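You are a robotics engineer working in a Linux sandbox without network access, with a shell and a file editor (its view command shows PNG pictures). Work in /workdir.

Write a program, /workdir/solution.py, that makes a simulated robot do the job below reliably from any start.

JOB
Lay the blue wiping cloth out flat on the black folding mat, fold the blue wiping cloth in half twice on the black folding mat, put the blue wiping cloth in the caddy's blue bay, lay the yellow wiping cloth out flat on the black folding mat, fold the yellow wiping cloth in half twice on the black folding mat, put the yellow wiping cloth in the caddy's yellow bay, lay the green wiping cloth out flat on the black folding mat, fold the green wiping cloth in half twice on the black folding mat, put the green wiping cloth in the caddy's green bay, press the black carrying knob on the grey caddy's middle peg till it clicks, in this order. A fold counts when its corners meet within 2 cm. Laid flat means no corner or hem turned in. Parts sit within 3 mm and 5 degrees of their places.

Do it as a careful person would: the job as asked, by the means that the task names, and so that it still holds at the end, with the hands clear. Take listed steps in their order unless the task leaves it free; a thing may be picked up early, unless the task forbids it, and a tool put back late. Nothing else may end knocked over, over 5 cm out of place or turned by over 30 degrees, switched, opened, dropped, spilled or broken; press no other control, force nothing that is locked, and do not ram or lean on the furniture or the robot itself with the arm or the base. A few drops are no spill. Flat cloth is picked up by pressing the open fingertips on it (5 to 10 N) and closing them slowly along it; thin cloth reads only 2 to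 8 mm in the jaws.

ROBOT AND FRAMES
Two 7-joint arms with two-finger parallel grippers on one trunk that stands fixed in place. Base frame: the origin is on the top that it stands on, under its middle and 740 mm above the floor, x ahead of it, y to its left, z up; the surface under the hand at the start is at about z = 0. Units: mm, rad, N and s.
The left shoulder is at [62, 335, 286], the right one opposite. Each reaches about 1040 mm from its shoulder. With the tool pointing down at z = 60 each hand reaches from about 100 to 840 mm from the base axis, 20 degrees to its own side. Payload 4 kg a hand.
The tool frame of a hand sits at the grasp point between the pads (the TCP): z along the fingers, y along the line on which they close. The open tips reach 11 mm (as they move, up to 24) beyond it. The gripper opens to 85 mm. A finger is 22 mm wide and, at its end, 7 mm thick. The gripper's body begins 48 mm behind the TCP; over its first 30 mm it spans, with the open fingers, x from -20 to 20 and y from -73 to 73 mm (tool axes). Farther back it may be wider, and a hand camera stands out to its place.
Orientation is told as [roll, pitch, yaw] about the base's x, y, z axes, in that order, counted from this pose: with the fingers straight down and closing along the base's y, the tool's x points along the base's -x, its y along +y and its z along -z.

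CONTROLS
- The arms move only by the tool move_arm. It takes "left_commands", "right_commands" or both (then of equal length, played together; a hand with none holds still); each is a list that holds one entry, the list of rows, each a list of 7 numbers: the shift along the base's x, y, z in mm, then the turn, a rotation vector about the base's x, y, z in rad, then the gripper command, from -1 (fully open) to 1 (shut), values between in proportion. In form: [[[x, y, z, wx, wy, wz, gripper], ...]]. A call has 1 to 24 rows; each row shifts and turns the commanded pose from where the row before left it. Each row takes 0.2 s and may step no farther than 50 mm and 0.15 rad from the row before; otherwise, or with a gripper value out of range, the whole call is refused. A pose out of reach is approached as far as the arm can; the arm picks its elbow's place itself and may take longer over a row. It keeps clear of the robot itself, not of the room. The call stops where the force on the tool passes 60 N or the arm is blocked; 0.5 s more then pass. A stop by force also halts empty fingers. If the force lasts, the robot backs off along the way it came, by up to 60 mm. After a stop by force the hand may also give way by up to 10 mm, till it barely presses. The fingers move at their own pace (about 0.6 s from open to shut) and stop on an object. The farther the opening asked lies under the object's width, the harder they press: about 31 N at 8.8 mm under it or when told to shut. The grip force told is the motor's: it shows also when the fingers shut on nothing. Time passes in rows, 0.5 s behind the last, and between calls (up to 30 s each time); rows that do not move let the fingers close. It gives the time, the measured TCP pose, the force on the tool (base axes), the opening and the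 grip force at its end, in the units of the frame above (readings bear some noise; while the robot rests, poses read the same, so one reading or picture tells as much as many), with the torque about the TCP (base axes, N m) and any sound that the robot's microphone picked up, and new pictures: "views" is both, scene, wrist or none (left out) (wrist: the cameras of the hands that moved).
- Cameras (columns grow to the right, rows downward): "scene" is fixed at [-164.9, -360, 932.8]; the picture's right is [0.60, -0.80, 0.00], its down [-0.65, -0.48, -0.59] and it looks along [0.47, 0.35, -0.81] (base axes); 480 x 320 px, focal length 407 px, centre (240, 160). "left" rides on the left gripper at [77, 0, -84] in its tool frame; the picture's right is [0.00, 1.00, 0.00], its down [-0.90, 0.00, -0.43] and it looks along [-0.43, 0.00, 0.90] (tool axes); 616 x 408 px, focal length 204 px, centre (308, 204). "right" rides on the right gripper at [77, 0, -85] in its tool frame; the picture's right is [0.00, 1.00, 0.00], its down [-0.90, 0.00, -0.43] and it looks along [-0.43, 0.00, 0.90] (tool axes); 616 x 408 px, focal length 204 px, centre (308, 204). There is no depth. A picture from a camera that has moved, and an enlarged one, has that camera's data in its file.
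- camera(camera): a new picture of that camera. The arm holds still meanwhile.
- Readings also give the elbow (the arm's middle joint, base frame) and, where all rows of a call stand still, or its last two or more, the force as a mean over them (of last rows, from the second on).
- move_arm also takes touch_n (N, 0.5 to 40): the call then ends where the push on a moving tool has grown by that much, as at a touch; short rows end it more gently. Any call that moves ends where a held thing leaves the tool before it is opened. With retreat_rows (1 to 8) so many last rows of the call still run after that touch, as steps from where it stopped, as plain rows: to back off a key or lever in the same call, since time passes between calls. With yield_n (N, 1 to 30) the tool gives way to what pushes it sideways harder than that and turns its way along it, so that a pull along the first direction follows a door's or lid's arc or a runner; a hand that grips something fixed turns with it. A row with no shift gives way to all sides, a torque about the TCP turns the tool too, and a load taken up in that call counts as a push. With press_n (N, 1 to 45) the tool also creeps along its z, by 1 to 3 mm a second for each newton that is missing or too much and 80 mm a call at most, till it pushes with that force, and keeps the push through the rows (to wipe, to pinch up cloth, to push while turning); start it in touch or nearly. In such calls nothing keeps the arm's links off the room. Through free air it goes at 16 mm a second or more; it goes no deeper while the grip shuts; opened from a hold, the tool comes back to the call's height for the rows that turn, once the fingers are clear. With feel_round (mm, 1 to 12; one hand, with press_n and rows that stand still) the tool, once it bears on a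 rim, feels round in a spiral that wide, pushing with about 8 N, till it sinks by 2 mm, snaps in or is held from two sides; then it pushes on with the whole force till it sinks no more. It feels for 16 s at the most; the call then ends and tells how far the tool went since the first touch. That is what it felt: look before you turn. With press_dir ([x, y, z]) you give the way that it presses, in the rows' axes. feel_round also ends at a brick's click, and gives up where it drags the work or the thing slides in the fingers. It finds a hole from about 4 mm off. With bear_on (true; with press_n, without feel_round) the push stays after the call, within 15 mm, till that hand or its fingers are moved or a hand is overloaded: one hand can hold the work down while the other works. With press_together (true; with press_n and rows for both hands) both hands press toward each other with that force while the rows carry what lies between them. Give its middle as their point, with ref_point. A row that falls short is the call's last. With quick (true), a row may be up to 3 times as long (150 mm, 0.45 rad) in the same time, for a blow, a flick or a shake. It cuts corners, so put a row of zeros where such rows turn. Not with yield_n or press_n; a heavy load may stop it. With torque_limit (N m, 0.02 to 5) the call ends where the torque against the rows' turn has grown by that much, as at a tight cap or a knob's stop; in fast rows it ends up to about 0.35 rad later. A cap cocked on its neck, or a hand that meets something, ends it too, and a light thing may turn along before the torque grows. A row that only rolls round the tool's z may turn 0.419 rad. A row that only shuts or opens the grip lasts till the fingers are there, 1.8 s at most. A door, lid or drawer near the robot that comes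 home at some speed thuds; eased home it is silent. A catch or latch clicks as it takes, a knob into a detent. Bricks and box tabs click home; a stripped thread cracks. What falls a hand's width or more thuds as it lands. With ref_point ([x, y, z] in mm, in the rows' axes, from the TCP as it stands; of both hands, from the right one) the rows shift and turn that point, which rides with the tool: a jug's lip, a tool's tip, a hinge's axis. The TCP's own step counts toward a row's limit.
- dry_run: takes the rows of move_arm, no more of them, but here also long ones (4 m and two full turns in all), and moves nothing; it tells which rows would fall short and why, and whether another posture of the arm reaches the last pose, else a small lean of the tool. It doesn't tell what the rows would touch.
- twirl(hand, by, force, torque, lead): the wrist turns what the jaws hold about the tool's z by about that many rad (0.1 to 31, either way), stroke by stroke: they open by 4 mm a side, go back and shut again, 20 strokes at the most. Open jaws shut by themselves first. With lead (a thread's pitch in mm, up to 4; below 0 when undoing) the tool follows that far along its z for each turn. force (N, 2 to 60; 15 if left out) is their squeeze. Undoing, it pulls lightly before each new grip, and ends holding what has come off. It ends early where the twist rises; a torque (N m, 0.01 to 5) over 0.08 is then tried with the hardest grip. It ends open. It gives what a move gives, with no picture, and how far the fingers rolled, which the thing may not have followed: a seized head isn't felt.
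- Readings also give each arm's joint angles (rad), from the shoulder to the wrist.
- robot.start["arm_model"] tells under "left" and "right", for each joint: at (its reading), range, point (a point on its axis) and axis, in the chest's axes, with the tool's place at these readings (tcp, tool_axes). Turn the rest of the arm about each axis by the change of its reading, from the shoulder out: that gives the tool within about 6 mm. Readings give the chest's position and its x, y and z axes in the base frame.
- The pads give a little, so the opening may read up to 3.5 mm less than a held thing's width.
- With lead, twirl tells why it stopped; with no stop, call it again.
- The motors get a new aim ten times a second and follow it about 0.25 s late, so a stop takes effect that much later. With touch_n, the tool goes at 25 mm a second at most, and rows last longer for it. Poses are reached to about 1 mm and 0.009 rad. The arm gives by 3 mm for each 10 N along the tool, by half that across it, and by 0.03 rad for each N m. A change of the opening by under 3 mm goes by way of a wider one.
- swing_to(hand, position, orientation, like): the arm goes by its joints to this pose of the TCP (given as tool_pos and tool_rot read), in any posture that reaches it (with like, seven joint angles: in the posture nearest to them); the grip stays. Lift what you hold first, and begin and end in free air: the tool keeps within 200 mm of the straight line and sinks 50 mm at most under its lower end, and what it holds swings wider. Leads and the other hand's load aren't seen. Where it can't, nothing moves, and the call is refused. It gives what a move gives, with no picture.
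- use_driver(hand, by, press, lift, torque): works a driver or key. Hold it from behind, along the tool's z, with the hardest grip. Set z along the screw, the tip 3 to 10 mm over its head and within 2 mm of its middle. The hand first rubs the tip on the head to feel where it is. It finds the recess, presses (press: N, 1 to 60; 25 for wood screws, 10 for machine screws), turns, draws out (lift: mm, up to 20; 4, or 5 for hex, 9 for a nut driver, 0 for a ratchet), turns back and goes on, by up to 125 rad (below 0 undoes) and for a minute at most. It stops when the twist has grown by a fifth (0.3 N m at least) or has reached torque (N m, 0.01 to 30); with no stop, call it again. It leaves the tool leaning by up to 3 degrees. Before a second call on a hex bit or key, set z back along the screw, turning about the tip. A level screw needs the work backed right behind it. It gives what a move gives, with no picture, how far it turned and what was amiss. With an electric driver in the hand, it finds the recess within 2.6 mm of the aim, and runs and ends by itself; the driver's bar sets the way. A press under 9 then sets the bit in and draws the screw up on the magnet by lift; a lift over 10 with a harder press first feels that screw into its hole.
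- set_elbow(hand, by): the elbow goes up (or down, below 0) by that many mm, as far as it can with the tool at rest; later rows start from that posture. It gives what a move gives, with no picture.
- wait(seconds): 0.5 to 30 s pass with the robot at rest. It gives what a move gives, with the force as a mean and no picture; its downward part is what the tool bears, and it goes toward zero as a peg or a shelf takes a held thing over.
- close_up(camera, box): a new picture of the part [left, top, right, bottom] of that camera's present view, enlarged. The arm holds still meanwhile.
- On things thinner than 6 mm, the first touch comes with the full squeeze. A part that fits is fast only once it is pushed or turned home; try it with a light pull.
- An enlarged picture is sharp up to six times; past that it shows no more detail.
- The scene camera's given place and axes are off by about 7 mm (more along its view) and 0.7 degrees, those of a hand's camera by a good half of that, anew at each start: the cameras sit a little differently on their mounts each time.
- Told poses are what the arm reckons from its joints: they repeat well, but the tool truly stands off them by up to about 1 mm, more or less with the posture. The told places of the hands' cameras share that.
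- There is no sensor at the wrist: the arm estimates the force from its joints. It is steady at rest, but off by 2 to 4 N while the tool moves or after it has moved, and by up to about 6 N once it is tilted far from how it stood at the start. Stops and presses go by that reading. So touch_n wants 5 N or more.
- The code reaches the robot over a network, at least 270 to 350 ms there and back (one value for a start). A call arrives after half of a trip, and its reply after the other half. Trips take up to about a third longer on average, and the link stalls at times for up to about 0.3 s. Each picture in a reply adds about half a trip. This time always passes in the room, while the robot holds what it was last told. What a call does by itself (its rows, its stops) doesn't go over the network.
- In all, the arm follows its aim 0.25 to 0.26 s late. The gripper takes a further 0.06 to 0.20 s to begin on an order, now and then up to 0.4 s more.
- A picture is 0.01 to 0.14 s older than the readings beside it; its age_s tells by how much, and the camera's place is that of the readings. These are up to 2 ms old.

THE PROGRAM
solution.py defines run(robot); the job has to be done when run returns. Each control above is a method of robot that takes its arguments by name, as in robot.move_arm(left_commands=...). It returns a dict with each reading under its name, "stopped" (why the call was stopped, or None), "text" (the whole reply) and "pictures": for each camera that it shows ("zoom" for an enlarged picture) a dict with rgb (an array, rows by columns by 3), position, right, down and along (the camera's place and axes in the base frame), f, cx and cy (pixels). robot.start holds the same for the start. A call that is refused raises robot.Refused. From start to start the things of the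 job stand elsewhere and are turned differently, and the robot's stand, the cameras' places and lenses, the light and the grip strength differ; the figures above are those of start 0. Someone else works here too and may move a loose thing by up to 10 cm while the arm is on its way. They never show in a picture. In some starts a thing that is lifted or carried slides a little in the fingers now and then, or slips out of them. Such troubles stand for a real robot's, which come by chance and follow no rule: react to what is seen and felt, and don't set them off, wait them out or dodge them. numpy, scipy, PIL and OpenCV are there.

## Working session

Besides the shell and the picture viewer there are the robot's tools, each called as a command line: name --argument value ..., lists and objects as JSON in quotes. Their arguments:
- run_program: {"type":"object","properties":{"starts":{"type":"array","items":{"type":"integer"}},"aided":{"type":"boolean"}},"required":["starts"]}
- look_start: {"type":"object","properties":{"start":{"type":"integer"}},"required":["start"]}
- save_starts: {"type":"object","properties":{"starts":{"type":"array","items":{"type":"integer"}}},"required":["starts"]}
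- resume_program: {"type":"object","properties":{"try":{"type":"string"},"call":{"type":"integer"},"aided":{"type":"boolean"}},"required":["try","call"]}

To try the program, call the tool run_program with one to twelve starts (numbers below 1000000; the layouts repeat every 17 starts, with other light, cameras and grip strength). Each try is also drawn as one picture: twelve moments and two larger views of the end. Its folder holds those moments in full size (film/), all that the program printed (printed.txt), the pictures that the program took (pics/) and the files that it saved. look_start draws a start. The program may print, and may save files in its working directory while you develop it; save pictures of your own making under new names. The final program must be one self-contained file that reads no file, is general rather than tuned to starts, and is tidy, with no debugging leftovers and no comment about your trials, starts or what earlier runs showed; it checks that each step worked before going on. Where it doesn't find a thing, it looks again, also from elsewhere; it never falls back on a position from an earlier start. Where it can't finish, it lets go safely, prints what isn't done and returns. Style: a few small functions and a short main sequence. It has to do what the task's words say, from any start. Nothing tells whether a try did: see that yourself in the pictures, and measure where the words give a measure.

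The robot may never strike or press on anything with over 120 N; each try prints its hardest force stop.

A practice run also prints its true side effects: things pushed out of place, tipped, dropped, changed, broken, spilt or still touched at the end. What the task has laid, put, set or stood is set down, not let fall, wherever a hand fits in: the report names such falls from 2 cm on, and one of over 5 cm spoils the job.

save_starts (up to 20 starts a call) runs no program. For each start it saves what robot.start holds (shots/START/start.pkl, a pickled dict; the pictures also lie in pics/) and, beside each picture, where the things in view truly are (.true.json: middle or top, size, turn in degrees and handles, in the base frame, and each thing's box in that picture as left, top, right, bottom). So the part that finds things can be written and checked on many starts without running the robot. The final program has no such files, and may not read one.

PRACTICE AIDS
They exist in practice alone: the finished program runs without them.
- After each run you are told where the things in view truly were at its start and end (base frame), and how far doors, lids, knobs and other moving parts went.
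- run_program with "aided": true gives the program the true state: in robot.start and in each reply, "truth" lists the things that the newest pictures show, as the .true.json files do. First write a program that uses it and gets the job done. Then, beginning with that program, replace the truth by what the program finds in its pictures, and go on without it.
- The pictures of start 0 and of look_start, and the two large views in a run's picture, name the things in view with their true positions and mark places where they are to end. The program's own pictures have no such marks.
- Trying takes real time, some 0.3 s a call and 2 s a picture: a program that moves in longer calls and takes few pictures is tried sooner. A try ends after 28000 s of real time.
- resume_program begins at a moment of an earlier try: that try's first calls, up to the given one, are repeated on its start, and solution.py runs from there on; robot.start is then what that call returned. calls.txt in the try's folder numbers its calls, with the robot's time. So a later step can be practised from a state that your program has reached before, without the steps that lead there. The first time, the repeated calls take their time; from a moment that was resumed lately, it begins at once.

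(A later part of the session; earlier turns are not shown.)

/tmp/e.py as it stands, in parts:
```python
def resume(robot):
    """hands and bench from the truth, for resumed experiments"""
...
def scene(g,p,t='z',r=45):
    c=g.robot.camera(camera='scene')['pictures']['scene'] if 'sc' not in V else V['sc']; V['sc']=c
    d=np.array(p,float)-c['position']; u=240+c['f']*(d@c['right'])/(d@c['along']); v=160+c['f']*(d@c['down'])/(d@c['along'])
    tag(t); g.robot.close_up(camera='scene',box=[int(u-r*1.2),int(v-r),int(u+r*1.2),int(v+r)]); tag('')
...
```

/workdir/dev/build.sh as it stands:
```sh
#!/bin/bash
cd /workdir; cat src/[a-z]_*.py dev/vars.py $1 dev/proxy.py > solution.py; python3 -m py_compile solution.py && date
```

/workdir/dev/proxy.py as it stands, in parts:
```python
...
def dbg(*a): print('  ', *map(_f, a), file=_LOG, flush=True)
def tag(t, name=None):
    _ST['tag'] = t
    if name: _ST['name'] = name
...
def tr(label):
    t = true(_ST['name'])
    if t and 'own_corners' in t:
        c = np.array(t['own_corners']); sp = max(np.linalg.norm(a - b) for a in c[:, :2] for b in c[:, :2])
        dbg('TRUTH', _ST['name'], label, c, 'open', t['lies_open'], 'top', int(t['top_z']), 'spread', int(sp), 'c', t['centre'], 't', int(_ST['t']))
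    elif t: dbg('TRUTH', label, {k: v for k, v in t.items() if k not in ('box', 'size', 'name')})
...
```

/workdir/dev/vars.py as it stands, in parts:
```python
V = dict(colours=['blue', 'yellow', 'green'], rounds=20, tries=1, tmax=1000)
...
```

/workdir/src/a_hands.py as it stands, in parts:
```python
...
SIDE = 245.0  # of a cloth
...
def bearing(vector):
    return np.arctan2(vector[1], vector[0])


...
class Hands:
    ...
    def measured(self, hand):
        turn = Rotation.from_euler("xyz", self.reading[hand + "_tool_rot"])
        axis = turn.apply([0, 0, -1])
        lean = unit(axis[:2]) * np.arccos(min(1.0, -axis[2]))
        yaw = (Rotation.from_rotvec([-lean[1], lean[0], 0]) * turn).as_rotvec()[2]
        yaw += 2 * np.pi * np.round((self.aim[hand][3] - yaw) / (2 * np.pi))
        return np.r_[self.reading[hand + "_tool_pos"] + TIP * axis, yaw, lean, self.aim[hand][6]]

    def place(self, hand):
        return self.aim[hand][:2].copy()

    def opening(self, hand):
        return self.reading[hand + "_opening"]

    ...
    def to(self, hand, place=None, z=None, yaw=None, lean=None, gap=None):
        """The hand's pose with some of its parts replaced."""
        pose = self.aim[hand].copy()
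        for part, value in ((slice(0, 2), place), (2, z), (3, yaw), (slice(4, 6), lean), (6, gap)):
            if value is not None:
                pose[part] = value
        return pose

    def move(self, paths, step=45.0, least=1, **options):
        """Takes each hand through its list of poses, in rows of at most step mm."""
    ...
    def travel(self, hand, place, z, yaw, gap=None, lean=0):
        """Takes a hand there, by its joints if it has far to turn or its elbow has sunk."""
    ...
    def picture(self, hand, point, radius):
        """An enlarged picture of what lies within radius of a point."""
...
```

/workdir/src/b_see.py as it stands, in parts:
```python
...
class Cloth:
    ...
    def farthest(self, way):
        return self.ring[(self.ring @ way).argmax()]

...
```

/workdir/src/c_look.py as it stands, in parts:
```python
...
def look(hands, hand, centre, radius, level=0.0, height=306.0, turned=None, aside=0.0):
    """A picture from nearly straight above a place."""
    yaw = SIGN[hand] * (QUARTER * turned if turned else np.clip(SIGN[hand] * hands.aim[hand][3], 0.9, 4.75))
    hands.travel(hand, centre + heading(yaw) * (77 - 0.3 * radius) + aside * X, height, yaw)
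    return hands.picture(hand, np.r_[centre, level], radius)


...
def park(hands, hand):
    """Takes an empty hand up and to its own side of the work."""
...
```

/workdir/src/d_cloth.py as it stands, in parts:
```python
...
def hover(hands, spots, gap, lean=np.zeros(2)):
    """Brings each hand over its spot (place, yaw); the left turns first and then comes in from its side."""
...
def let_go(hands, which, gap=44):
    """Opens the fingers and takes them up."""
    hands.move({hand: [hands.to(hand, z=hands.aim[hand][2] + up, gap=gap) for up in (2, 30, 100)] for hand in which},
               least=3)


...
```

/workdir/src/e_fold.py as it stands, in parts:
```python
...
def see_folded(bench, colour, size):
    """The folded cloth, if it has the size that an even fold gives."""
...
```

```bash
cd /workdir; cat src/a_hands.py src/e_fold.py
```

```text
"""Lays out, folds and stows three wiping cloths, then presses the carrying knob onto the caddy."""
import itertools
import re

import cv2
import numpy as np
from scipy.ndimage import gaussian_filter1d
from scipy.spatial.transform import Rotation

HANDS = ("left", "right")
SIGN = {"left": 1, "right": -1}
SHOULDER = {hand: np.array([62.0, 335.0 * SIGN[hand], 286.0]) for hand in HANDS}
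TIP = 24.0  # from the grasp point to the shut fingertips
WRIST = 334.0  # from the fingertips to the wrist joint
NEAREST = 256.0  # how near the wrist can come to its shoulder
UPPER_ARM, FOREARM = 465.0, 350.0  # the left upper arm may not lean back
LEFTMOST = 298.0  # a wrist farther left than this brings the elbow to the room's wall
CAMERA = np.array([-77.0, 0.0, 109.0])  # a hand's camera from its fingertips, at yaw 0
CAMERA_AXES = np.array([[0, 1, 0], [0.903, 0, 0.43], [0.43, 0, -0.903]])
SIDE = 245.0  # of a cloth
WALL = 38.0  # height of the caddy's walls
HUES = {"blue": (195, 240), "yellow": (40, 70), "green": (105, 165)}
X, Y = np.eye(2)
QUARTER = np.pi / 2


class Failed(Exception):
    """A step could not be done."""


def length(vector):
    return np.linalg.norm(vector, axis=-1)


def unit(vector):
    return vector / max(length(vector), 1e-9)


def cross(a, b):
    return a[..., 0] * b[..., 1] - a[..., 1] * b[..., 0]


def across(vector):
    return np.array([-vector[1], vector[0]])


def bearing(vector):
    return np.arctan2(vector[1], vector[0])


def heading(angle):
    return np.array([np.cos(angle), np.sin(angle)])


# ---------------------------------------------------------------- moving
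# A pose is [x, y, z of the fingertips, yaw, lean along x, lean along y, gap between the fingers].

def attitude(pose):
    return Rotation.from_rotvec([pose[5], -pose[4], 0]) * Rotation.from_euler("z", pose[3])


def behind(pose, distance):
    """The point on the tool's axis that far behind the fingertips."""
    return pose[:3] + attitude(pose).apply([0, 0, distance])


def within_reach(hand, pose):
    """The pose, leaning as far as it must to keep the arm off the room's wall and the wrist off the shoulder."""
    def cramped():
        wrist = behind(pose, WRIST) - SHOULDER[hand]
        return length(wrist) < NEAREST or (hand == "left" and length(wrist - (0, 0, UPPER_ARM)) < FOREARM)

    pose = pose.copy()
    while behind(pose, WRIST)[1] > LEFTMOST:
        pose[5] += 0.005
    while cramped():
        pose[4:6] += 0.005 * unit((SHOULDER[hand] - behind(pose, WRIST))[:2])
    return pose


def wrist_turn(hand, place, yaw):
    """How far the wrist is from the start of its one full turn."""
    return SIGN[hand] * (yaw - bearing(place - SHOULDER[hand][:2])) % (2 * np.pi)


def wrist_yaw(hand, place, yaw):
    """The same yaw, counted within the wrist's one full turn."""
    return bearing(place - SHOULDER[hand][:2]) + SIGN[hand] * wrist_turn(hand, place, yaw)


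class Hands:
    """Moves the hands through poses and takes pictures with their cameras."""

    def __init__(self, robot):
        self.robot, self.reading, self.clicked = robot, robot.start, False
        self.aim = {hand: np.array([0, 0, 0, 0, 0, 0, 85.0]) for hand in HANDS}
        self.aim = {hand: self.measured(hand) for hand in HANDS}
        self.camera_error = {hand: np.zeros(3) for hand in HANDS}

    def measured(self, hand):
        turn = Rotation.from_euler("xyz", self.reading[hand + "_tool_rot"])
        axis = turn.apply([0, 0, -1])
        lean = unit(axis[:2]) * np.arccos(min(1.0, -axis[2]))
        yaw = (Rotation.from_rotvec([-lean[1], lean[0], 0]) * turn).as_rotvec()[2]
        yaw += 2 * np.pi * np.round((self.aim[hand][3] - yaw) / (2 * np.pi))
        return np.r_[self.reading[hand + "_tool_pos"] + TIP * axis, yaw, lean, self.aim[hand][6]]

    def place(self, hand):
        return self.aim[hand][:2].copy()

    def opening(self, hand):
        return self.reading[hand + "_opening"]

    def holding(self, which):
        return all(self.opening(hand) > 0.35 and self.reading[hand + "_finger_force"] > 0.45 for hand in which)

    def to(self, hand, place=None, z=None, yaw=None, lean=None, gap=None):
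        """The hand's pose with some of its parts replaced."""
        pose = self.aim[hand].copy()
        for part, value in ((slice(0, 2), place), (2, z), (3, yaw), (slice(4, 6), lean), (6, gap)):
            if value is not None:
                pose[part] = value
        return pose

    def move(self, paths, step=45.0, least=1, **options):
        """Takes each hand through its list of poses, in rows of at most step mm."""
        fast = step > 50
        tracks = {hand: [self.measured(hand)] for hand in paths}
        for goals in zip(*paths.values()):
            legs = np.array([goal - tracks[hand][-1] for hand, goal in zip(paths, goals)])
            turn = (abs(legs[:, 3]) + length(legs[:, 4:6])).max() / (0.3 if fast else 0.11)
            count = int(np.ceil(max(least, turn, length(legs[:, :3]).max() / step)))
            for hand, goal in zip(paths, goals):
                tracks[hand] += list(np.linspace(tracks[hand][-1], goal, count + 1)[1:])
        rows = {}
        for hand, track in tracks.items():
            track = track[:1] + [within_reach(hand, pose) for pose in track[1:]]
            rows[hand + "_commands"] = [
                np.r_[behind(b, TIP) - behind(a, TIP), (attitude(b) * attitude(a).inv()).as_rotvec(),
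                      np.clip(1 - b[6] / 42.5, -1, 1)].tolist() for a, b in zip(track, track[1:])]
        for first in range(0, len(track) - 1, 24):
            part = {name: [every[first:first + 24]] for name, every in rows.items()}
            self.reading = self.robot.move_arm(**part, **options, **({"quick": True} if fast else {}))
            self.clicked |= bool(re.search(r"heard:.*(snap|click)", self.reading["text"]))
            if self.reading["stopped"]:
                break
        arrived = True
        for hand in paths:
            self.aim[hand] = paths[hand][-1].copy()
            reached = self.measured(hand)[:3]
            if "press_n" in options or self.reading["stopped"] or length(reached - self.aim[hand][:3]) > 12:
                self.aim[hand][:3], arrived = reached, False
        return arrived

    def swing(self, hand, place, z, yaw):
        """Goes there by the joints, with the elbow up."""
        like = [-SIGN[hand] * bearing(place - SHOULDER[hand][:2]), 0.4, 0, 1.6, 0, 1.2,
                np.pi - wrist_turn(hand, place, yaw)]
        goal = self.to(hand, place, z, wrist_yaw(hand, place, yaw), lean=0)
        pose = within_reach(hand, goal)
        self.reading = self.robot.swing_to(hand=hand, position=behind(pose, TIP).tolist(),
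                                           orientation=attitude(pose).as_euler("xyz").tolist(),
                                           like=[float(angle) for angle in like])
        self.aim[hand] = goal

    def travel(self, hand, place, z, yaw, gap=None, lean=0):
        """Takes a hand there, by its joints if it has far to turn or its elbow has sunk."""
        yaw, joints = wrist_yaw(hand, place, yaw), self.reading[hand + "_joint angles"]
        roll = abs(np.pi - wrist_turn(hand, place, yaw) - joints[6])
        sunk = abs(joints[4]) > 0.45 or abs(joints[2]) > 1.2 or (hand == "left" and joints[2] < -0.4)
        if max(abs(yaw - self.aim[hand][3]), roll - 0.8) > 1.2 or sunk:
            self.swing(hand, place, max(z, 150), yaw)
        goal = self.to(hand, place, z, yaw, lean, gap)
        if not np.allclose(goal, self.aim[hand]):
            self.move({hand: [goal]}, step=80 if max(place[1], self.aim[hand][1]) < 330 else 30)

    def picture(self, hand, point, radius):
        """An enlarged picture of what lies within radius of a point."""
        pose = self.measured(hand)
        square = point + radius * np.array([[1, 1, 0], [1, -1, 0], [-1, 1, 0], [-1, -1, 0]])
        rays = (attitude(pose).inv().apply(square - pose[:3]) - CAMERA) @ CAMERA_AXES.T
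        pixels = np.clip((308, 204) + 204 * rays[:, :2] / np.maximum(rays[:, 2:], 1), 0, (616, 408))
        box = [int(edge) for edge in np.r_[pixels.min(0), pixels.max(0)]]
        picture = dict(self.robot.close_up(camera=hand, box=box)["pictures"]["zoom"])
        picture["position"] = picture["position"] - attitude(pose).apply(self.camera_error[hand])
        return picture


# ---------------------------------------------------------------- folding and stowing

def see_folded(bench, colour, size):
    """The folded cloth, if it has the size that an even fold gives."""
    tag(colour + '_fold')  #D
    cloth = bench.see_cloth(colour, radius=160)
    box = cloth.box
    dbg('FOLDED', box.size, box.filled, box.angle, box.centre); tr('folded'); tag('')  #D
    if abs(box.size - size).max() > 22 or box.filled < 0.85:
        raise Failed(f"a fold of the {colour} cloth is uneven")
    return cloth


def fold_once(hands, corners):
    """Lifts the cloth by both ends of a middle line, so that its halves hang together, and lays it down."""
    left, right = corners[:2].mean(0), corners[2:].mean(0)
    side = unit(left - right)
    dbg('ACT fold', V['inset'], V['gap'])  #D
    hover(hands, {"left": (left - 22 * side, bearing(-side)), "right": (right + 22 * side, bearing(-side))}, 44)
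    pinch(hands, HANDS)
    carry(hands, {hand: [hands.to(hand, z=126)] for hand in HANDS}, 15)
    drape(hands, {hand: hands.place(hand) - 45 * across(side) for hand in HANDS}, -across(side),
          [(170, 120), (120, 96), (66, 67), (23, 36), (0, 10)])
    let_go(hands, HANDS)


def lay_quarter(hands, hand, middle, angle, course):
    """Lays down a cloth that hangs by its closed corner; that corner comes to lie at the far left."""
    way = heading(angle + V['way'])
    end = middle + 69 * heading(angle + 0.7)
    yaw = wrist_yaw(hand, end, bearing(across(way)))
    carry(hands, {hand: [hands.to(hand, end - course[0][0] * way, 185, yaw)]}, 30)
    drape(hands, {hand: end}, way, course)
    let_go(hands, [hand], 26)


def fold_again(hands, bench, strip):
    """Lifts the strip by the middle of its fold, where all layers are joined, and lays it down in quarters."""
    along, side = strip.box.axes
    between = (strip.farthest(side + along) + strip.farthest(side - along)) / 2
    place = strip.ring[length(strip.ring - between).argmin()] - V['inset'] * side
    hover(hands, {"right": (place, bearing(-side))}, V['gap'])
    pinch(hands, ["right"])
    carry(hands, {"right": [hands.to("right", place - 50 * side, z) for z in (100, 185)]}, 20)
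    lay_quarter(hands, "right", bench.work + 25 * Y, 0, [(225, 160), (104, 80), (15, 26), (0, 10)])


def pick_quarter(hands, hand, pack):
    """Lifts the folded cloth by its closed corner, which stands up a little."""
    out = heading(pack.box.angle + QUARTER / 2)
    way = heading(pack.box.angle + V['grip'])
    place = pack.farthest(out) - V['bite'] * way
    hover(hands, {hand: (place, bearing(across(way)))}, 40)
    hands.move({hand: [hands.to(hand, z=35), hands.to(hand, z=V['z3']), hands.to(hand, z=V['z3'], gap=0)]}, least=4)
    dbg('PINCHED', hands.opening(hand), hands.reading[hand + '_finger_force'], hands.reading[hand + '_contact_force'])  #D
    carry(hands, {hand: [hands.to(hand, place - 30 * out, 80), hands.to(hand, place - 90 * out, 185)]}, 20)


def stow(hands, pack, label):
    """Draws the folded cloth over the bay's wall into the bay."""
    dbg('ACT stow', V['bite'], V['z3'], V['grip'], V['way'])  #D
    pick_quarter(hands, "left", pack)
    lay_quarter(hands, "left", label.centre, label.angle, [(200, 175), (145, 165), (60, 95), (15, 40), (0, 13)])


def check_stowed(hands, colour, label):
    """The folded cloth must cover the label, lettering and all, and stand out little beyond it."""
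    tag(colour + '_bay')  #D
    plan = Plan(look(hands, "left", label.centre, 130, height=240, turned=1), label.centre, 130, z=10)
    mask = plan.coloured(colour)
    rings, covered = plan.outlines(mask, 5000), mask[label.holds(plan.points, -8)].mean()
    tr('bay'); tag('')  #D
    if rings: dbg('STOWED', Box(rings[0]).size, Box(rings[0]).filled, Box(rings[0]).centre - label.centre, covered, Cloth(plan, rings[0]).roughness(label.centre, 90))  #D
    if not (rings and covered > 0.97 and label.holds(rings[0], 22).all() and Box(rings[0]).size.max() < 142):
        raise Failed(f"the {colour} cloth does not lie folded in its bay")


def take_from_caddy(hands, bench, colour, chance):
    """Brings a cloth that lies badly in or on the caddy back to the mat."""
    park(hands, "right")
    for _ in range(5):
        tag(colour + '_back')  #D
        plan = Plan(look(hands, "left", bench.caddy, 200, turned=1), bench.caddy, 170, z=10)
        tag('')  #D
        mask, local = plan.coloured(colour), (plan.points - bench.caddy) @ bench.axes.T
        off_label = abs(local - bench.bays[colour]).max(2)
        strays = mask & (off_label > 68)
        if strays.sum() < 900 and mask[off_label < 52].mean() < 0.93:
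            return
        room = np.minimum(cv2.distanceTransform(np.uint8(mask), cv2.DIST_L2, 3), 22) ** 4 * (1 + 4 * strays)
        room = np.float64(room * (abs(abs(local) - 82) < (48, 60)).all(2)).ravel() + 1e-9
        place = chance.choice(plan.points.reshape(-1, 2), p=room / room.sum())
        try:
            hover(hands, {"left": (place, QUARTER)}, 44)
            hands.move({"left": [hands.to("left", z=5)]}, step=5, touch_n=6)
            pinch(hands, ["left"], hands.aim["left"][2])
            carry(hands, {"left": [hands.to("left", z=290), hands.to("left", bench.work - 100 * X, 290)]}, 30)
            drape(hands, {"left": bench.work + 60 * X}, X, [(213, 188), (76, 115), (0, 20)])
        except Failed:
            pass
        set_down(hands)


def put_away(hands, bench, colour, chance):
    """Lays one cloth flat, folds it and stows it, beginning anew if a step goes wrong."""
    for _ in range(V['tries']):
        try:
            corners = lay_flat(hands, bench, colour, chance)
            vary_fold()  #D
            fold_once(hands, corners)
            fold_again(hands, bench, see_folded(bench, colour, (SIDE + 4, SIDE / 2)))
            label = clear_bay(hands, bench, colour)
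            pack = see_folded(bench, colour, (SIDE / 2, SIDE / 2))
            stow(hands, pack, label)
            return check_stowed(hands, colour, label)
        except (Failed, hands.robot.Refused) as trouble:
            dbg('FAILED', trouble)  #D
            reason = trouble
            set_down(hands)
            take_from_caddy(hands, bench, colour, chance)
    raise Failed(reason)
```

```bash
cd /workdir; cat src/d_cloth.py; cat dev/vars.py dev/res.py dev/x.sh dev/z.sh dev/e59.py dev/e58.py
```

```text
# ---------------------------------------------------------------- handling cloth

def hover(hands, spots, gap, lean=np.zeros(2)):
    """Brings each hand over its spot (place, yaw); the left turns first and then comes in from its side."""
    for hand in HANDS:
        if hand not in spots or (hand == "left" and len(spots) == 2):
            park(hands, hand)
    for hand in sorted(spots, reverse=True):
        place, yaw = spots[hand]
        if hand == "left" and len(spots) == 2:
            hands.travel(hand, np.array([place[0], max(place[1], spots["right"][0][1] + 260)]), 150, yaw, gap, -lean)
            hands.move({hand: [hands.to(hand, place, 90)]})
        else:
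            hands.travel(hand, place, 90, yaw, gap, lean)


def closing_yaw(hand, place, way):
    """The handier of the two yaws at which the fingers close along that way."""
    return min(bearing(across(way)), bearing(-across(way)), key=lambda yaw: abs(wrist_turn(hand, place, yaw) - 2.8))


def knead(hands, which, gaps, z=4.0, drift=np.zeros(2)):
    """Presses the fingertips on what lies under them and takes them slowly through these gaps."""
    steps = [hands.aim[which[0]][6]] * 2
    for gap in gaps + 2 * gaps[-1:]:
        steps += [*np.linspace(steps[-1], gap, round(abs(gap - steps[-1]) / 7) + 1)[1:], gap]
    heights = z - np.maximum(13.5 * (np.array(steps) / 85) ** 2.7 - min(steps[0], 2), 0)  # open fingers are shorter
    hands.move({hand: [hands.to(hand, z=heights[0] + up) for up in (20, 0)] for hand in which}, step=35, least=2)
    hands.move({hand: [hands.to(hand, hands.place(hand) + gap * drift + row % 2 * 1.5 * heading(hands.aim[hand][3]),
                                heights[row], gap=gap) for row, gap in enumerate(steps)] for hand in which}, press_n=7)


def pinch(hands, which, z=4.0):
    knead(hands, which, [0], z)
    dbg('PINCHED', [hands.opening(h) for h in which], [hands.reading[h + '_finger_force'] for h in which])  #D
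    if not hands.holding(which):
        raise Failed("the fingers did not get the cloth")


def carry(hands, paths, step):
    if not hands.move(paths, step=step) or not hands.holding(paths):
        dbg('LOST', [hands.opening(h) for h in paths], [hands.reading[h + '_finger_force'] for h in paths])  #D
        raise Failed("a hand lost its hold or was stopped on the way")


def drape(hands, ends, way, course):
    """Lowers what hangs from the hands while drawing it that way, through points (distance to the end, height)."""
    paths = {hand: [hands.to(hand, end - way * back, z) for back, z in course] for hand, end in ends.items()}
    carry(hands, {hand: path[:1] for hand, path in paths.items()}, 22)
    tr('up')  #D
    carry(hands, {hand: path[1:] for hand, path in paths.items()}, 20)


def let_go(hands, which, gap=44):
    """Opens the fingers and takes them up."""
    hands.move({hand: [hands.to(hand, z=hands.aim[hand][2] + up, gap=gap) for up in (2, 30, 100)] for hand in which},
               least=3)


def set_down(hands):
    """After a step went wrong: lowers whatever is still held and lets go of it."""
    busy = [hand for hand in HANDS if hands.aim[hand][6] < 1]
    high = [hand for hand in busy if hands.aim[hand][2] > 25]
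    if any(hands.holding([hand]) for hand in high):
        hands.move({hand: [hands.to(hand, z=min(70, hands.aim[hand][2]))] for hand in high}, step=30)
        hands.move({hand: [hands.to(hand, z=20)] for hand in high}, step=5, touch_n=8)
    if busy:
        let_go(hands, busy)


# ---------------------------------------------------------------- laying out flat

def clearance(poses):
    """The room between two upright hands, each given as (x, y, yaw)."""
    discs = np.array([[0, 0, 55], [0, 52, 18], [0, -52, 18], [-82, 0, 22]])
    a, b = (pose[:2] + discs[:, :2] @ [heading(pose[2]), across(heading(pose[2]))] for pose in poses)
    return (length(a[:, None] - b) - discs[:, 2:] - discs[:, 2]).min()


def plan_lift(bench, grips, way):
    """For an edge in each hand: the cost and the courses that bring the hands side by side, ready to draw that way."""
    spots = {hand: grip[0] for hand, grip in grips.items()}
    chord, middle = spots["left"] - spots["right"], (spots["left"] + spots["right"]) / 2
    turn = np.arctan2(chord[0], chord[1])
    if abs(turn) > 1.85 or any(length(spots[hand] - SHOULDER[hand][:2]) > 700 for hand in HANDS):
        return None
    parts = np.linspace(0, 1, 5)
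    middles = np.linspace(middle, bench.work - 60 * way, 5)
    halves = heading(bearing(chord) + parts * turn).T * length(chord) / 2
    options = {hand: [] for hand in HANDS}
    for hand, skew, flip in itertools.product(HANDS, (0, 0.3, -0.3, 0.6, -0.6), (0, np.pi)):
        edge, places = bearing(grips[hand][1]), middles + SIGN[hand] * halves
        untwist = (bearing(across(way)) - edge - turn + np.pi) % (2 * np.pi) - np.pi
        yaws = wrist_yaw(hand, spots[hand], edge + skew + flip) + parts * (turn + np.clip(untwist, -1, 1))
        visited = np.r_[places, [places[-1] - 180 * way, places[-1] + 160 * way]] - SHOULDER[hand][:2]
        wrist = SIGN[hand] * (np.r_[yaws, yaws[-1], yaws[-1]] - bearing(visited.T))
        lean = within_reach(hand, np.r_[spots[hand], 0, 0, 0, 0, 0])[4:6]
        tilt = abs(cross(heading(yaws[0]), lean))
        if abs(wrist - np.pi).max() < np.pi - 0.3 and tilt < 0.12 and length(lean) < 0.4:
            options[hand].append((abs(skew) + 6 * tilt + 0.05 * abs(wrist[0] - 2.2), np.c_[places, yaws]))
    pairs = sorted(itertools.product(*options.values()), key=lambda pair: pair[0][0] + pair[1][0])
    for (cost_left, left), (cost_right, right) in pairs:
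        if min(map(clearance, zip(left, right))) > 14:
            return cost_left + cost_right + 0.3 * abs(turn), way, {"left": left, "right": right}
    return None


def likely_hems(cloth):
    """Stretches of the outline, as (promise, first point, last point), that may be one hem of the cloth."""
    count = len(cloth.ring)
    for first, last in itertools.permutations(cloth.corners, 2):
        distance, arc = length(first.point - last.point), (last.index - first.index) % count
        full = np.interp(distance, (152, 215, 236), (0, 0.45, 1))
        fits = 0.03 if distance > SIDE + 12 else 0.2 + 1.8 * min(1, distance / arc) ** 14 * full
        if 140 < arc < 0.55 * count:
            yield (first.trust + 0.05) * (last.trust + 0.05) * fits, first.index + 21, first.index + arc - 21
    for corner, arc in itertools.product(cloth.corners, (150, -150, 175, -175, 200, -200)):
        straight = length(cloth.ring[(corner.index + arc) % count] - corner.point) / abs(arc)
        promise = (corner.trust + 0.05) * 0.35 * min(straight, 1) ** 6 * np.sqrt(abs(arc) / 200)
        yield promise, *sorted((corner.index + 21 * np.sign(arc), corner.index + arc))


def choose_lift(bench, cloth, held_last, chance):
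    """The most promising lift that the hands can do, as (way, courses, length between the hands if it shows)."""
    best, least = None, 0.015 if cloth.spread < 0.42 and len(held_last) != 1 else 0.0005
    for promise, first, last in sorted(likely_hems(cloth), reverse=True):
        grips = cloth.grip(first), cloth.grip(last)
        promise *= (1, 0.6, 0.05 if cloth.spread < 0.85 else 0.3)[sum(any(length(place - old) < 55 for old in held_last) for place, _ in grips)]
        if promise < least or min(abs(place - bench.caddy).max() for place, _ in grips) < 205:
            continue
        for order, way in ((grips, -X), (grips[::-1], X)):
            lift = plan_lift(bench, dict(zip(HANDS, order)), way)
            worth = lift and promise * np.exp(-0.4 * lift[0]) * chance.uniform(0.7, 1)
            if lift and worth > least:
                span = length(grips[0][0] - grips[1][0])
                best, least = (way, lift[2], span if span > max(190, 0.95 * (last - first)) else None), worth
                note = promise, lift[0], grips[0][0], grips[1][0], span, last - first  #D
    if best: dbg('PAIR', *note)  #D
    return best


def shake(hands):
    swings = (50, -50, 50, -50, 50, -50, 50, -50, -50, 50, 50, 0, 0, 0, 0, 0)
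    carry(hands, {hand: [hands.to(hand, hands.place(hand) + swing * X) for swing in swings] for hand in HANDS}, 125)


def lift_and_lay(hands, bench, way, courses, span):
    """Lifts the cloth by two points of an edge, lays it out and tells where it let go.

    The lower hem lands beside the mat, whose edge then catches and opens whatever is tucked under."""
    hover(hands, {hand: (course[0, :2], course[0, 2]) for hand, course in courses.items()}, 44)
    pinch(hands, HANDS)
    carry(hands, {hand: [hands.to(hand, pose[:2], z, pose[2]) for pose, z in zip(course, (110, 200, 250, 275, 285))]
                  for hand, course in courses.items()}, 35)
    if span is None:
        hands.move({hand: [hands.to(hand, bench.work - 60 * way + SIGN[hand] * 135 * Y)] for hand in HANDS},
                   step=4, touch_n=5)
        span = length(hands.place("left") - hands.place("right")) - 6
    dbg('SPAN', span, way); tr('up')  #D
    if span > 260 and hands.holding(["right"]):
        let_go(hands, ["left"])
        park(hands, "left")
        return trail(hands, bench)
    if V['shake']:  #D
        shake(hands)
    landing = (bench.mat.centre - bench.work) @ way - bench.mat.size[0] / 2 - 50
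    for course in ([(landing, 245), (landing, 200)],
                   [(landing + 65, 150), (landing + 135, 90), (landing + 185, 52), (65, 35), (100, V['endz'])]):
        carry(hands, {hand: [hands.to(hand, bench.work + ahead * way + SIGN[hand] * span / 2 * Y, z)
                             for ahead, z in course] for hand in HANDS}, 22)
    let_go(hands, HANDS)
    return [hands.place(hand) for hand in HANDS]


def trail(hands, bench):
    """Lets the cloth hang from the right hand and draws it out slantwise over the mat."""
    way = unit(Y - X)
    end, place = bench.work + 135 * way, hands.place("right")
    turn = np.clip(wrist_turn("right", place, hands.aim["right"][3]), 1.2, 5)
    carry(hands, {"right": [hands.to("right", z=max(200, hands.aim["right"][2])),
                            hands.to("right", end - 310 * way, 350, 0.5 - turn)]}, 35)
    drape(hands, {"right": end}, way, [(313, 308), (263, 284), (110, 199), (33, 101), (0, 8)])
    let_go(hands, ["right"])
    return [end]


def draw_onto_mat(hands, bench, cloth, chance):
    """Takes the cloth by one corner; slides it onto the mat, or lays it anew if it is there already."""
    toward = np.zeros(2) if bench.mat.holds(cloth.centre, -20) else unit(bench.work - cloth.centre)

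    def promise(choice):
        place, way = cloth.grip(choice[1])
        lean = within_reach("right", np.r_[place, 0, 0, 0, 0, 0])[4:6]
        awkward = 6 * abs(cross(way, lean)) + length(lean) + 3 * (abs(place - bench.caddy).max() < 205)
        return choice[0] + (place - cloth.centre) @ toward / 150 - awkward + chance.uniform(0, 0.3)

    choices = [(corner.trust, corner.index + side) for corner in cloth.corners for side in (21, -21)]
    place, way = cloth.grip(max(choices + [(0.1, index) for index in range(0, len(cloth.ring), 30)], key=promise)[1])
    hover(hands, {"right": (place, closing_yaw("right", place, across(way)))}, 44)
    pinch(hands, ["right"], 3)
    if not toward.any():
        return trail(hands, bench)
    end = bench.work + 105 * toward
    yaw = np.clip(hands.aim["right"][3], -5, -0.3)
    carry(hands, {"right": [hands.to("right", place + 20 * toward, V['low']), hands.to("right", end - 20 * toward, V['low'], yaw),
                            hands.to("right", end, 12, yaw)]}, 25)
    let_go(hands, ["right"])
    return [end]


def smooth(hands, bench, corners, goals):
    """Presses on the tips of two opposite corners with the shut fingers and strokes them to their places."""
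    def on_mat(corner):
        places = corner.front + np.arange(11, 120)[:, None] * corner.inward
        return places[bench.mat.holds(places, -3).argmax()]

    pairs = dict(zip(HANDS, sorted(zip(corners, goals), key=lambda pair: -pair[1][1])))
    hover(hands, {hand: (on_mat(corner), SIGN[hand] * QUARTER) for hand, (corner, _) in pairs.items()}, 0)
    hands.move({hand: [hands.to(hand, z=25), hands.to(hand, z=5)] for hand in HANDS}, step=35, least=2)
    hands.move({hand: [hands.to(hand), hands.to(hand, hands.place(hand) + goal - corner.ideal - corner.inward)]
                for hand, (corner, goal) in pairs.items()}, step=8, least=3, press_n=6)
    hands.move({hand: [hands.to(hand, z=110)] for hand in HANDS})


def open_flap(hands, bench, corner, on_top):
    """Opens a corner that is turned in, and presses its crease flat.

    A flap on top is swept out by one finger while the other pins the cloth. A small one underneath is scooped up,
    and stays behind when the fingers open again."""
    fold, inward, depth = corner.front, corner.inward, np.clip(corner.missing, 14, 30)
    hand = "left" if fold[1] > bench.work[1] + 60 else "right"
    yaw = closing_yaw(hand, fold, inward)
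    if on_top:
        hover(hands, {hand: (fold + (depth + 20) * inward, yaw)}, 0, -0.05 * inward)
        knead(hands, [hand], [min(2 * depth + 28, 80)], drift=-inward / 2)
    else:
        hover(hands, {hand: (fold + inward, yaw)}, 32)
        knead(hands, [hand], [8, 36])
    hands.move({hand: [hands.to(hand, z=30)] + [hands.to(hand, fold, z, gap=0) for z in (30, 30, 9, 2, 2, 60)]},
               least=2)


class Square:
    """A cloth that lies nearly open: its corners, matched to their places on the mat."""

    def __init__(self, bench, cloth, corners):
        self.goals = bench.work + SIDE / 2 * np.array([[1, 1], [-1, 1], [-1, -1], [1, -1]]) @ bench.mat.axes
        self.corners = min((corners[k:] + corners[:k] for k in range(4)),
                           key=lambda order: length([corner.ideal for corner in order] - self.goals).sum())
        self.points = points = np.array([corner.ideal for corner in self.corners])
        self.dent = cloth.dent(corners)
        sides, diagonals = length(points - np.roll(points, 1, 0)), length(points[:2] - points[2:])
        self.misses = length(points - self.goals).reshape(2, 2).sum(0) - diagonals
        self.placed = (sides.min() > SIDE - 9 and diagonals.min() > 1.414 * SIDE - 10 and abs(cloth.box.angle) < 0.15
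                       and bench.mat.holds(cloth.ring, -4).all() and all(corner.sharp for corner in corners))
        self.flat = self.placed and cloth.spread > 0.96 and self.dent[0] < 6
        dbg('SQUARE', sum(c.sharp for c in corners), sides, diagonals, length(points - self.goals), cloth.spread, cloth.creases[:, 2].max(), 'dent', self.dent[0], [c.feat for c in self.corners])  #D

    def untucked(self, cloth, held):
        """Whether nothing seems to lie underneath, where pressing would crease it, after a lay by these points."""
        def clean(hem, slack):
            corners = [self.corners[slot] for slot in hem]
            return (length(corners[0].ideal - corners[1].ideal) > SIDE - slack
                    and all(corner.sharp or cloth.shows_flap(corner) for corner in corners))

        order = np.argsort(length(self.points - np.mean(held, axis=0)))
        return cloth.spread > 0.88 and clean(order[2:], 11) and (clean(order[:2], 16) or length(held[0] - held[-1]) > 187)


def touch_up(hands, bench, cloth, square, done, chance):
    """Does the next thing that a nearly open cloth needs, if any is left; done lists what it has had so far."""
    blunt = [slot for slot, corner in enumerate(square.corners) if not corner.sharp]
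    for slot in blunt:
        corner, had = square.corners[slot], [deed for deed, slots in done if slot in slots]
        shows = cloth.shows_flap(corner)
        if had[-1:] == ["smoothed"] or (not had and shows and corner.missing > 12):
            cures = ["swept", "scooped"] if shows or chance.random() < 0.2 else ["scooped", "swept"]
            cure = next((cure for cure in cures if cure not in had), None)
            if not cure or (cure == "scooped" and corner.missing > 13):
                return False
            done.append((cure, [slot]))
            dbg('ACT', 'top' if cure == 'swept' else 'under', slot, int(corner.missing), int(shows))  #D
            open_flap(hands, bench, corner, cure == "swept")
            return True
    if len(done) > 11 or [deed for deed, _ in done[-3:]] == 3 * ["smoothed"]:
        return False
    first = max((0, 1), key=lambda k: square.misses[k] + 25 * (k in blunt or k + 2 in blunt)
                - 200 * (done[-1:] == [("smoothed", [k, k + 2])]))
    done.append(("smoothed", [first, first + 2]))
    dbg('ACT smooth', first)  #D
    smooth(hands, bench, square.corners[first::2], square.goals[first::2])
    return True


def lay_flat(hands, bench, colour, chance):
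    """Works on the cloth till it lies flat and square on the mat, and returns its corners."""
    done, held, doubts = [], [], 0
    for _ in range(V['rounds']):
        tag(colour + '_see', colour)  #D
        cloth = bench.see_cloth(colour)
        corners = cloth.square()
        tr('see'); vary_lay(); tag('')  #D
        square = corners and Square(bench, cloth, corners)
        if square and square.flat:
            return square.points
        try:
            ready = square and (done or not held or square.untucked(cloth, held) or doubts > 1 and cloth.spread > 0.88)
            doubts = 0 if ready else doubts + (cloth.spread > 0.88)
            if ready and touch_up(hands, bench, cloth, square, done, chance):
                continue
            lift = bench.mat.holds(cloth.centre, 10) and choose_lift(bench, cloth, [] if done else held, chance)
            dbg('ACT', *(('lift', V['endz'], V['shake']) if lift else ('draw', V['low'])))  #D
            done = []
            held = lift_and_lay(hands, bench, *lift) if lift else draw_onto_mat(hands, bench, cloth, chance)
        except (Failed, hands.robot.Refused) as trouble:
            dbg('FAILED', trouble)  #D
            set_down(hands)
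    raise Failed(f"the {colour} cloth would not lie flat")

V = dict(colours=['blue', 'yellow', 'green'], rounds=20, tries=1, tmax=1000)
def _pick(*a): return a[_RNG.integers(len(a))]
def vary_lay():
    if _ST['t'] > V['tmax']: raise TimeoutError
    V['endz'] = 10; V['shake'] = 1; V['low'] = 60
def vary_fold():
    V['inset'] = _pick(1, 4, 7); V['gap'] = 44; V['bite'] = _pick(7, 12); V['z3'] = 7; V['grip'] = _pick(0.8, 1.15); V['way'] = 1.17

def resume(robot):
    """hands and bench from the truth, for resumed experiments"""
    g=Hands(robot)
    for h in HANDS:
        r=g.reading; g.aim[h][3]=bearing(g.place(h)-SHOULDER[h][:2])+SIGN[h]*(np.pi-r[h+'_joint angles'][6]); g.aim[h][6]=0 if r[h+'_finger_force']>3 else r[h+'_opening']; g.aim[h]=g.measured(h)
    robot.camera(camera='scene')
    b=Bench.__new__(Bench); b.hands=g; m=np.array(true('black fold')['top'][:2])
    b.mat=Box(m+np.array([[166,150],[-166,150],[-166,-150],[166,-150.]])); b.work=m+np.clip([360,-85]-m,-12,[25,10]); b.caddy=np.array([m[0],248.])
    b.bays=dict(blue=np.array([-82.5,-82.5]),yellow=np.array([-82.5,82.5]),green=np.array([82.5,-82.5]))
    b.axes=np.eye(2)
    for h,e in V.get('cal',{}).items(): g.camera_error[h]=np.array(e,float)
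    vary_lay(); vary_fold()
    return g,b
def closeup(g,p,t,h='right',rad=50):
    g.travel(h,np.array(p[:2],float)+heading(g.aim[h][3])*25,75,g.aim[h][3],85); tag(t); g.picture(h,np.r_[p[:2],5],rad); tag('')
def own(): return np.array(true(_ST['name'])['own_corners'])[:,:2]
def scene(g,p,t='z',r=45):
    c=g.robot.camera(camera='scene')['pictures']['scene'] if 'sc' not in V else V['sc']; V['sc']=c
    d=np.array(p,float)-c['position']; u=240+c['f']*(d@c['right'])/(d@c['along']); v=160+c['f']*(d@c['down'])/(d@c['along'])
    tag(t); g.robot.close_up(camera='scene',box=[int(u-r*1.2),int(v-r),int(u+r*1.2),int(v+r)]); tag('')
#!/bin/bash
cd /workdir; cat dev/res.py dev/$1.py > /tmp/e.py; dev/build.sh /tmp/e.py
#!/bin/bash
cd /workdir; d=$(ls -d runs/[0-9]* | tail -1); date +%H:%M; grep -v '^#' $d/log.txt | cut -c1-170; W=${W:-400} python3 dev/m.py v/a.png ${1:-4} $d/c*_z.jpg
def run(robot):
    g,b=resume(robot)
    c=own(); m=c.mean(0); c=c[np.argsort(np.arctan2(*(c-m).T[::-1])%(2*np.pi))]
    fold_once(g,c); st=see_folded(b,'blue',(SIDE/2,SIDE+4))
V['cal']=dict(right=[4,-3.1,2.3],left=[-8.4,1.1,.6])
def run(robot):
    g,b=resume(robot); h='right'
    def pic(t): tag('z'); g.picture('right',g.measured('right')[:3],45); tag(''); tr(t)
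    st=see_folded(b,'blue',(SIDE+4,SIDE/2)); al,sd=st.box.axes
    for s in (1,-1):
        C=st.farthest(s*al-sd); inw=-s*al if s==1 else unit(al+sd); gap=44
        p=C+(8*sd if s==1 else 0)+inw*(gap/2)    # outer pad at the tip
        yaw=bearing(sd) if s==1 else bearing(across(inw))
        hover(g,{h:(p-12*inw,yaw)},gap,0.16*inw)
        g.move({h:[g.to(h,z=14)]},step=30)
        g.move({h:[g.to(h,z=-3)]},step=2,touch_n=5); z=g.aim[h][2]; dbg('z',z,g.reading['right_contact_force'])
        g.move({h:[g.to(h,p+7*inw,z)]},step=4); dbg(g.reading['right_contact_force']); pic('in')
        g.move({h:[g.to(h,p+15*inw,z+14)]},step=3); pic('up')
        g.move({h:[g.to(h,p+30*inw,z+28)]},step=3); pic('up')
        g.move({h:[g.to(h,p+34*inw,z+8)]},step=3); pic('down')
        g.move({h:[g.to(h,p-10*inw,z+30),g.to(h,p-10*inw,90)]},step=10)
```

```bash
cd /workdir; cat src/c_look.py; cat dev/proxy.py dev/e57.py
```

```text
# ---------------------------------------------------------------- looking about

def look(hands, hand, centre, radius, level=0.0, height=306.0, turned=None, aside=0.0):
    """A picture from nearly straight above a place."""
    yaw = SIGN[hand] * (QUARTER * turned if turned else np.clip(SIGN[hand] * hands.aim[hand][3], 0.9, 4.75))
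    hands.travel(hand, centre + heading(yaw) * (77 - 0.3 * radius) + aside * X, height, yaw)
    return hands.picture(hand, np.r_[centre, level], radius)


def search(what, places, find):
    """Looks at one place after the other till the thing is found."""
    for place in places:
        found = find(np.array(place, float))
        if found is not None:
            return found
    raise Failed(f"{what} was not found")


def around(centre, reach):
    return [centre + reach * way for way in (0, X, -X, -Y, 0.3 * Y)]


def park(hands, hand):
    """Takes an empty hand up and to its own side of the work."""
    place, shoulder = np.array([420.0, 200.0 if hand == "left" else -400.0]), SHOULDER[hand][:2]
    if hands.aim[hand][2] < 100:
        hands.move({hand: [hands.to(hand, z=110)]})
    if length(hands.place("left") - hands.place("right")) < 190:
        hands.move({hand: [hands.to(hand, hands.place(hand) + 130 * SIGN[hand] * Y)]})
    if SIGN[hand] * (place - hands.place(hand))[1] > 1:
        yaw = hands.aim[hand][3] + bearing(place - shoulder) - bearing(hands.place(hand) - shoulder)
        hands.travel(hand, place, 200, yaw)


def calibrate(hands, hand, centre, radius, level, height, find):
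    """Sees one thing from three poses, which tells how the camera sits on the hand."""
    terms, places = [], []
    for turned, aside in ((3, 0), (1, 0.35 * height), (1, -0.35 * height)):
        picture = look(hands, hand, centre, radius, level, height, turned, aside)
        found, eye = find(picture), picture["position"]
        if found is None:
            return None
        slope = (found - eye[:2]) / (eye[2] - level)
        terms.append(np.c_[np.eye(2), np.c_[np.eye(2), slope] @ attitude(hands.measured(hand)).as_matrix()])
        places.append(found)
    solution = np.linalg.lstsq(np.vstack(terms), np.concatenate(places), rcond=None)[0]
    dbg('CALIB', hand, np.round(solution, 1).tolist().__str__())  #D
    if length(solution[2:]) > 30:
        return None
    hands.camera_error[hand] += solution[2:]
    return solution[:2]


class Bench:
    """Where the mat and the caddy stand."""

    def __init__(self, hands):
        self.hands = hands
        hands.swing("left", np.array([420.0, 220.0]), 280, QUARTER)
        hands.swing("right", np.array([400.0, -200.0]), 306, -QUARTER)
        tag('mat')  #D
        rough = search("the mat", around(np.array([340.0, -100.0]), 90), self.see_mat)
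        middle = search("the mat's middle", around(rough.centre, 20), lambda place: calibrate(
            hands, "right", place, 220, 2, 306, lambda picture: getattr(find_mat(picture, place), "centre", None)))
        self.mat = search("the mat", around(middle, 20), self.see_mat)
        self.work = self.mat.centre + np.clip([360, -85] - self.mat.centre, -12, [25, 10])
        dbg('MAT', self.mat.centre, self.mat.size)  #D
        park(hands, "right")
        tag('caddy')  #D
        self.caddy = search("the caddy", around(np.array([360.0, 220.0]), 80), self.see_caddy)
        search("the peg", around(self.caddy, 10), lambda place: calibrate(
            hands, "left", place, 40, WALL, 130, lambda picture: find_peg(picture, place, 40)))

    def see_mat(self, place):
        return find_mat(look(self.hands, "right", place, 240, turned=1), place)

    def see_caddy(self, place):
        """The caddy's middle, which lies between the two bays that are farthest apart."""
        plan = Plan(look(self.hands, "left", place, 240, turned=1), place)
        labels = [find_label(plan, colour) for colour in HUES]
        if None in labels:
            return None
        pairs = itertools.combinations([label.centre for label in labels], 2)
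        middle = np.mean(max(pairs, key=lambda pair: length(pair[0] - pair[1])), axis=0)
        self.bays = {colour: label.axes @ (label.centre - middle) for colour, label in zip(HUES, labels)}
        self.axes = labels[0].axes
        return middle

    def see_bay(self, colour, places, height=306.0):
        """A bay's label, which also tells where the caddy stands by now."""
        label = search(f"the {colour} bay", places, lambda place: find_label(
            Plan(look(self.hands, "left", place, 220, height=height, turned=1), place), colour))
        self.caddy, self.axes = label.centre - self.bays[colour] @ label.axes, label.axes
        return label

    def see_knob(self):
        """The knob, found from afar and then measured from near by."""
        def find(place):
            rough = find_knob(look(self.hands, "left", place, 230, turned=1), place, 230)
            return None if rough is None else find_knob(look(self.hands, "left", rough, 55, 51, 150, 1), rough, 55)

        park(self.hands, "right")
        return search("the knob", around(self.caddy + 40 * X, 120), find)

    def see_peg(self):
        self.caddy = search("the peg", around(self.caddy, 70), lambda place: find_peg(
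            look(self.hands, "left", place, 50, WALL, 130, 1), place, 50))
        return self.caddy

    def see_cloth(self, colour, place=None, radius=200):
        """The cloth, wherever it lies outside the caddy."""
        def find(place, radius=240, again=True):
            plan = Plan(look(self.hands, "right", place, radius), place, radius + 20)
            outside = abs(plan.points - self.caddy).max(2) > 160
            rings = plan.outlines(plan.coloured(colour) & outside, 1500)
            cloth = Cloth(plan, rings[0]) if rings else None
            return find(cloth.centre, again=False) if cloth and again and not cloth.whole else cloth

        park(self.hands, "left")
        elsewhere = around(self.mat.centre - 280 * Y, 100) + around(self.mat.centre, 100)
        return find(self.work if place is None else place, radius) or search(f"the {colour} cloth", elsewhere, find)


# ---- dev logging
import pickle as _pk, time as _tm, re as _re, traceback as _tb
_LOG = open('log.txt', 'w'); _REC = []; _ST = dict(n=0, tag='', name='blue', truth={}, t=0)
def _f(v):
    if isinstance(v, (np.ndarray, list, tuple)) and len(v) and not isinstance(v[0], (str, dict)):
        try: return str(np.round(np.asarray(v, float), 2 if np.abs(v).max() < 8 else 0).tolist()).replace('.0,', ',').replace('.0]', ']').replace(' ', '')
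        except Exception: return str(v)
    return f'{v:.2f}' if isinstance(v, (float, np.floating)) else str(v)
def dbg(*a): print('  ', *map(_f, a), file=_LOG, flush=True)
def tag(t, name=None):
    _ST['tag'] = t
    if name: _ST['name'] = name
def true(name):
    return next((t for n, t in _ST['truth'].items() if n.startswith(name)), None)
def tr(label):
    t = true(_ST['name'])
    if t and 'own_corners' in t:
        c = np.array(t['own_corners']); sp = max(np.linalg.norm(a - b) for a in c[:, :2] for b in c[:, :2])
        dbg('TRUTH', _ST['name'], label, c, 'open', t['lies_open'], 'top', int(t['top_z']), 'spread', int(sp), 'c', t['centre'], 't', int(_ST['t']))
    elif t: dbg('TRUTH', label, {k: v for k, v in t.items() if k not in ('box', 'size', 'name')})
class _Proxy:
    def __init__(s, robot):
        s.r = robot; s.start = robot.start; s.Refused = robot.Refused; s.t0 = _tm.time()
        _ST['truth'].update({t['name']: t for t in robot.start.get('truth') or []})
    def __getattr__(s, name):
        def call(**kw):
            _ST['n'] += 1; n = _ST['n']
            try: r = getattr(s.r, name)(**kw)
            except s.r.Refused as e:
                print(f'#{n} {name} REFUSED', str(e)[:300], file=_LOG, flush=True); raise
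            _ST['truth'].update({t['name']: t for t in r.get('truth') or []}); _ST['t'] = r.get('t', _ST['t'])
            r2 = dict(r); r2['pictures'] = {}
            for c, pic in (r.get('pictures') or {}).items():
                cv2.imwrite(f"c{n:03d}_{_ST['tag']}.jpg", pic['rgb'][:, :, ::-1], [1, 95]); r2['pictures'][c] = {k: v for k, v in pic.items() if k != 'rgb'}
            _REC.append((n, _ST['tag'], r2))
            hs = [h for h in ('left', 'right') if h + '_commands' in kw or kw.get('hand') == h]
            line = f"#{n} [{_tm.time() - s.t0:.0f}] t={_ST['t']} {name[:5]} {_ST['tag']} " + ' '.join(
                f"{h[0]}={_f(r[h + '_tool_pos'])} y{r[h + '_tool_rot'][2]:.1f} F{_f([int(x) for x in r[h + '_contact_force']])} o={r[h + '_opening']}/{r[h + '_finger_force']} e{_f(r[h + '_elbow'][:2])}" for h in hs)
            print(line, file=_LOG)
            for l in r['text'].split('\n'):
                if l.strip() and not _re.match(r'(left|right)_|t:|chest|taken|.*joints allow|.*has an f|stops so far|hardest press|.*changed by as much', l): print('   TEXT', l[:260], file=_LOG)
            _LOG.flush()
            return r
        return call
_run = run
def run(robot):
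    global _RNG
    _RNG = np.random.default_rng(int(abs(sum(robot.start['left_tool_pos']) * 10 + sum(robot.start['right_tool_pos']) * 1000)))
    try: _run(_Proxy(robot))
    except TimeoutError: pass
    except Exception:
        dbg('EXC', _tb.format_exc()); print(_tb.format_exc()[-400:])
    finally: _pk.dump(_REC, open('log.pkl', 'wb'))
V['cal']=dict(right=[4,-3.1,2.3],left=[-8.4,1.1,.6])
def run(robot):
    g,b=resume(robot)
    st=see_folded(b,'blue',(SIDE+4,SIDE/2)); al,sd=st.box.axes
    A=st.farthest(al+sd); C=st.farthest(al-sd); dbg(A,C)
    p=A-14*al-8*sd
    hover(g,{'left':(p,st.box.angle)},40)
    g.move({'left':[g.to('left',z=35),g.to('left',z=5),g.to('left',z=5,gap=0)]},least=4); dbg(g.opening('left'))
    g.travel('right',C-110*sd+10*al,30,-QUARTER,85,lean=0.5*Y)
    for dx,dy,z in ((0,-30,60),(0,-45,80),(-15,-70,105),(-30,-90,125),(-60,-120,120),(-90,-130,100)):
        g.move({'left':[g.to('left',p+dx*al+dy*sd,z,lean=np.array([-dx/150,-0.3]))]},step=15); tr(f'{dx},{dy},{z}'); dbg(g.place('left'),g.opening('left'))
        tag('z'); g.picture('right',np.r_[C-30*al+30*sd,50],75); scene(g,np.r_[C,40],r=28)
```

```bash
cd /workdir; cat > dev/e60.py <<'EOF'
V['cal']=dict(right=[4.3,2.2,-1.1],left=[3.4,3.7,.4])
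def jaw(g,h,point,z,way,tilt,gap):
    """pose with the lower finger's inner tip edge at point,z"""
    short=13.5*(gap/85)**2.7
    return g.to(h,point+way*(short*np.sin(tilt)+gap/2*np.cos(tilt)),z-short*np.cos(tilt)+gap/2*np.sin(tilt),lean=tilt*way,gap=gap)
def run(robot):
    g,b=resume(robot); R='right'; L='left'
    def pic(t): tag('z'); g.picture(R,g.measured(R)[:3],70); tag(''); tr(t); dbg(g.reading['right_contact_force'],g.opening(R),g.opening(L))
    st=see_folded(b,'blue',(SIDE/2,SIDE+4)); sd,al=st.box.axes
    A=st.farthest(sd-al); C=st.farthest(-sd-al); D=st.farthest(al-sd); dbg(A,C,D)
    p=A+25*al-8*sd
    hover(g,{L:(p,bearing(-al))},40)
    g.move({L:[g.to(L,z=35),g.to(L,z=5),g.to(L,z=5,gap=0)]},least=4); dbg(g.opening(L))
    g.move({L:[g.to(L,p-25*sd+8*al,62,lean=-0.5*sd-0.25*al)]},step=15)
    q=C+48*sd; T=0.75
    g.travel(R,q-80*al,70,bearing(sd),60,lean=T*al)
    g.move({R:[jaw(g,R,q-20*al,9,al,T,60)]},step=20); pic('before')
    g.move({R:[jaw(g,R,q+20*al,9,al,T,60)]},step=8); pic('in')
    q=C+30*sd
    g.move({R:[jaw(g,R,q+20*al,10,al,T,60)]},step=8); pic('slid')
    g.move({R:[jaw(g,R,q+20*al,10,al,T,x) for x in (45,30,15,0,0)],L:[g.to(L,p-x*sd+4*al,z,lean=-0.5*sd-0.25*al) for x,z in ((18,50),(12,40),(8,30),(6,20),(6,15))]},least=2); pic('shut')
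    let_go(g,[L],30); g.move({L:[g.to(L,p+60*sd+100*al,160,lean=0)]}); park(g,L); pic('free')
    s=g.place(R); e=D+30*sd-17*al
    for f,z,t in ((0.1,55,.75),(0.35,85,.5),(0.6,80,.2),(0.85,55,-.2),(1,14,-.5)):
        g.move({R:[g.to(R,s+f*(e-s),z,lean=t*al)]},step=15); tr(str(f)); scene(g,np.r_[st.centre,30],r=55)
    let_go(g,[R],30); tr('done')
    tag('z'); look(g,R,e,130,height=220); tag('')
EOF
dev/x.sh e60
```

```text
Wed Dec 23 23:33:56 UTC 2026
```

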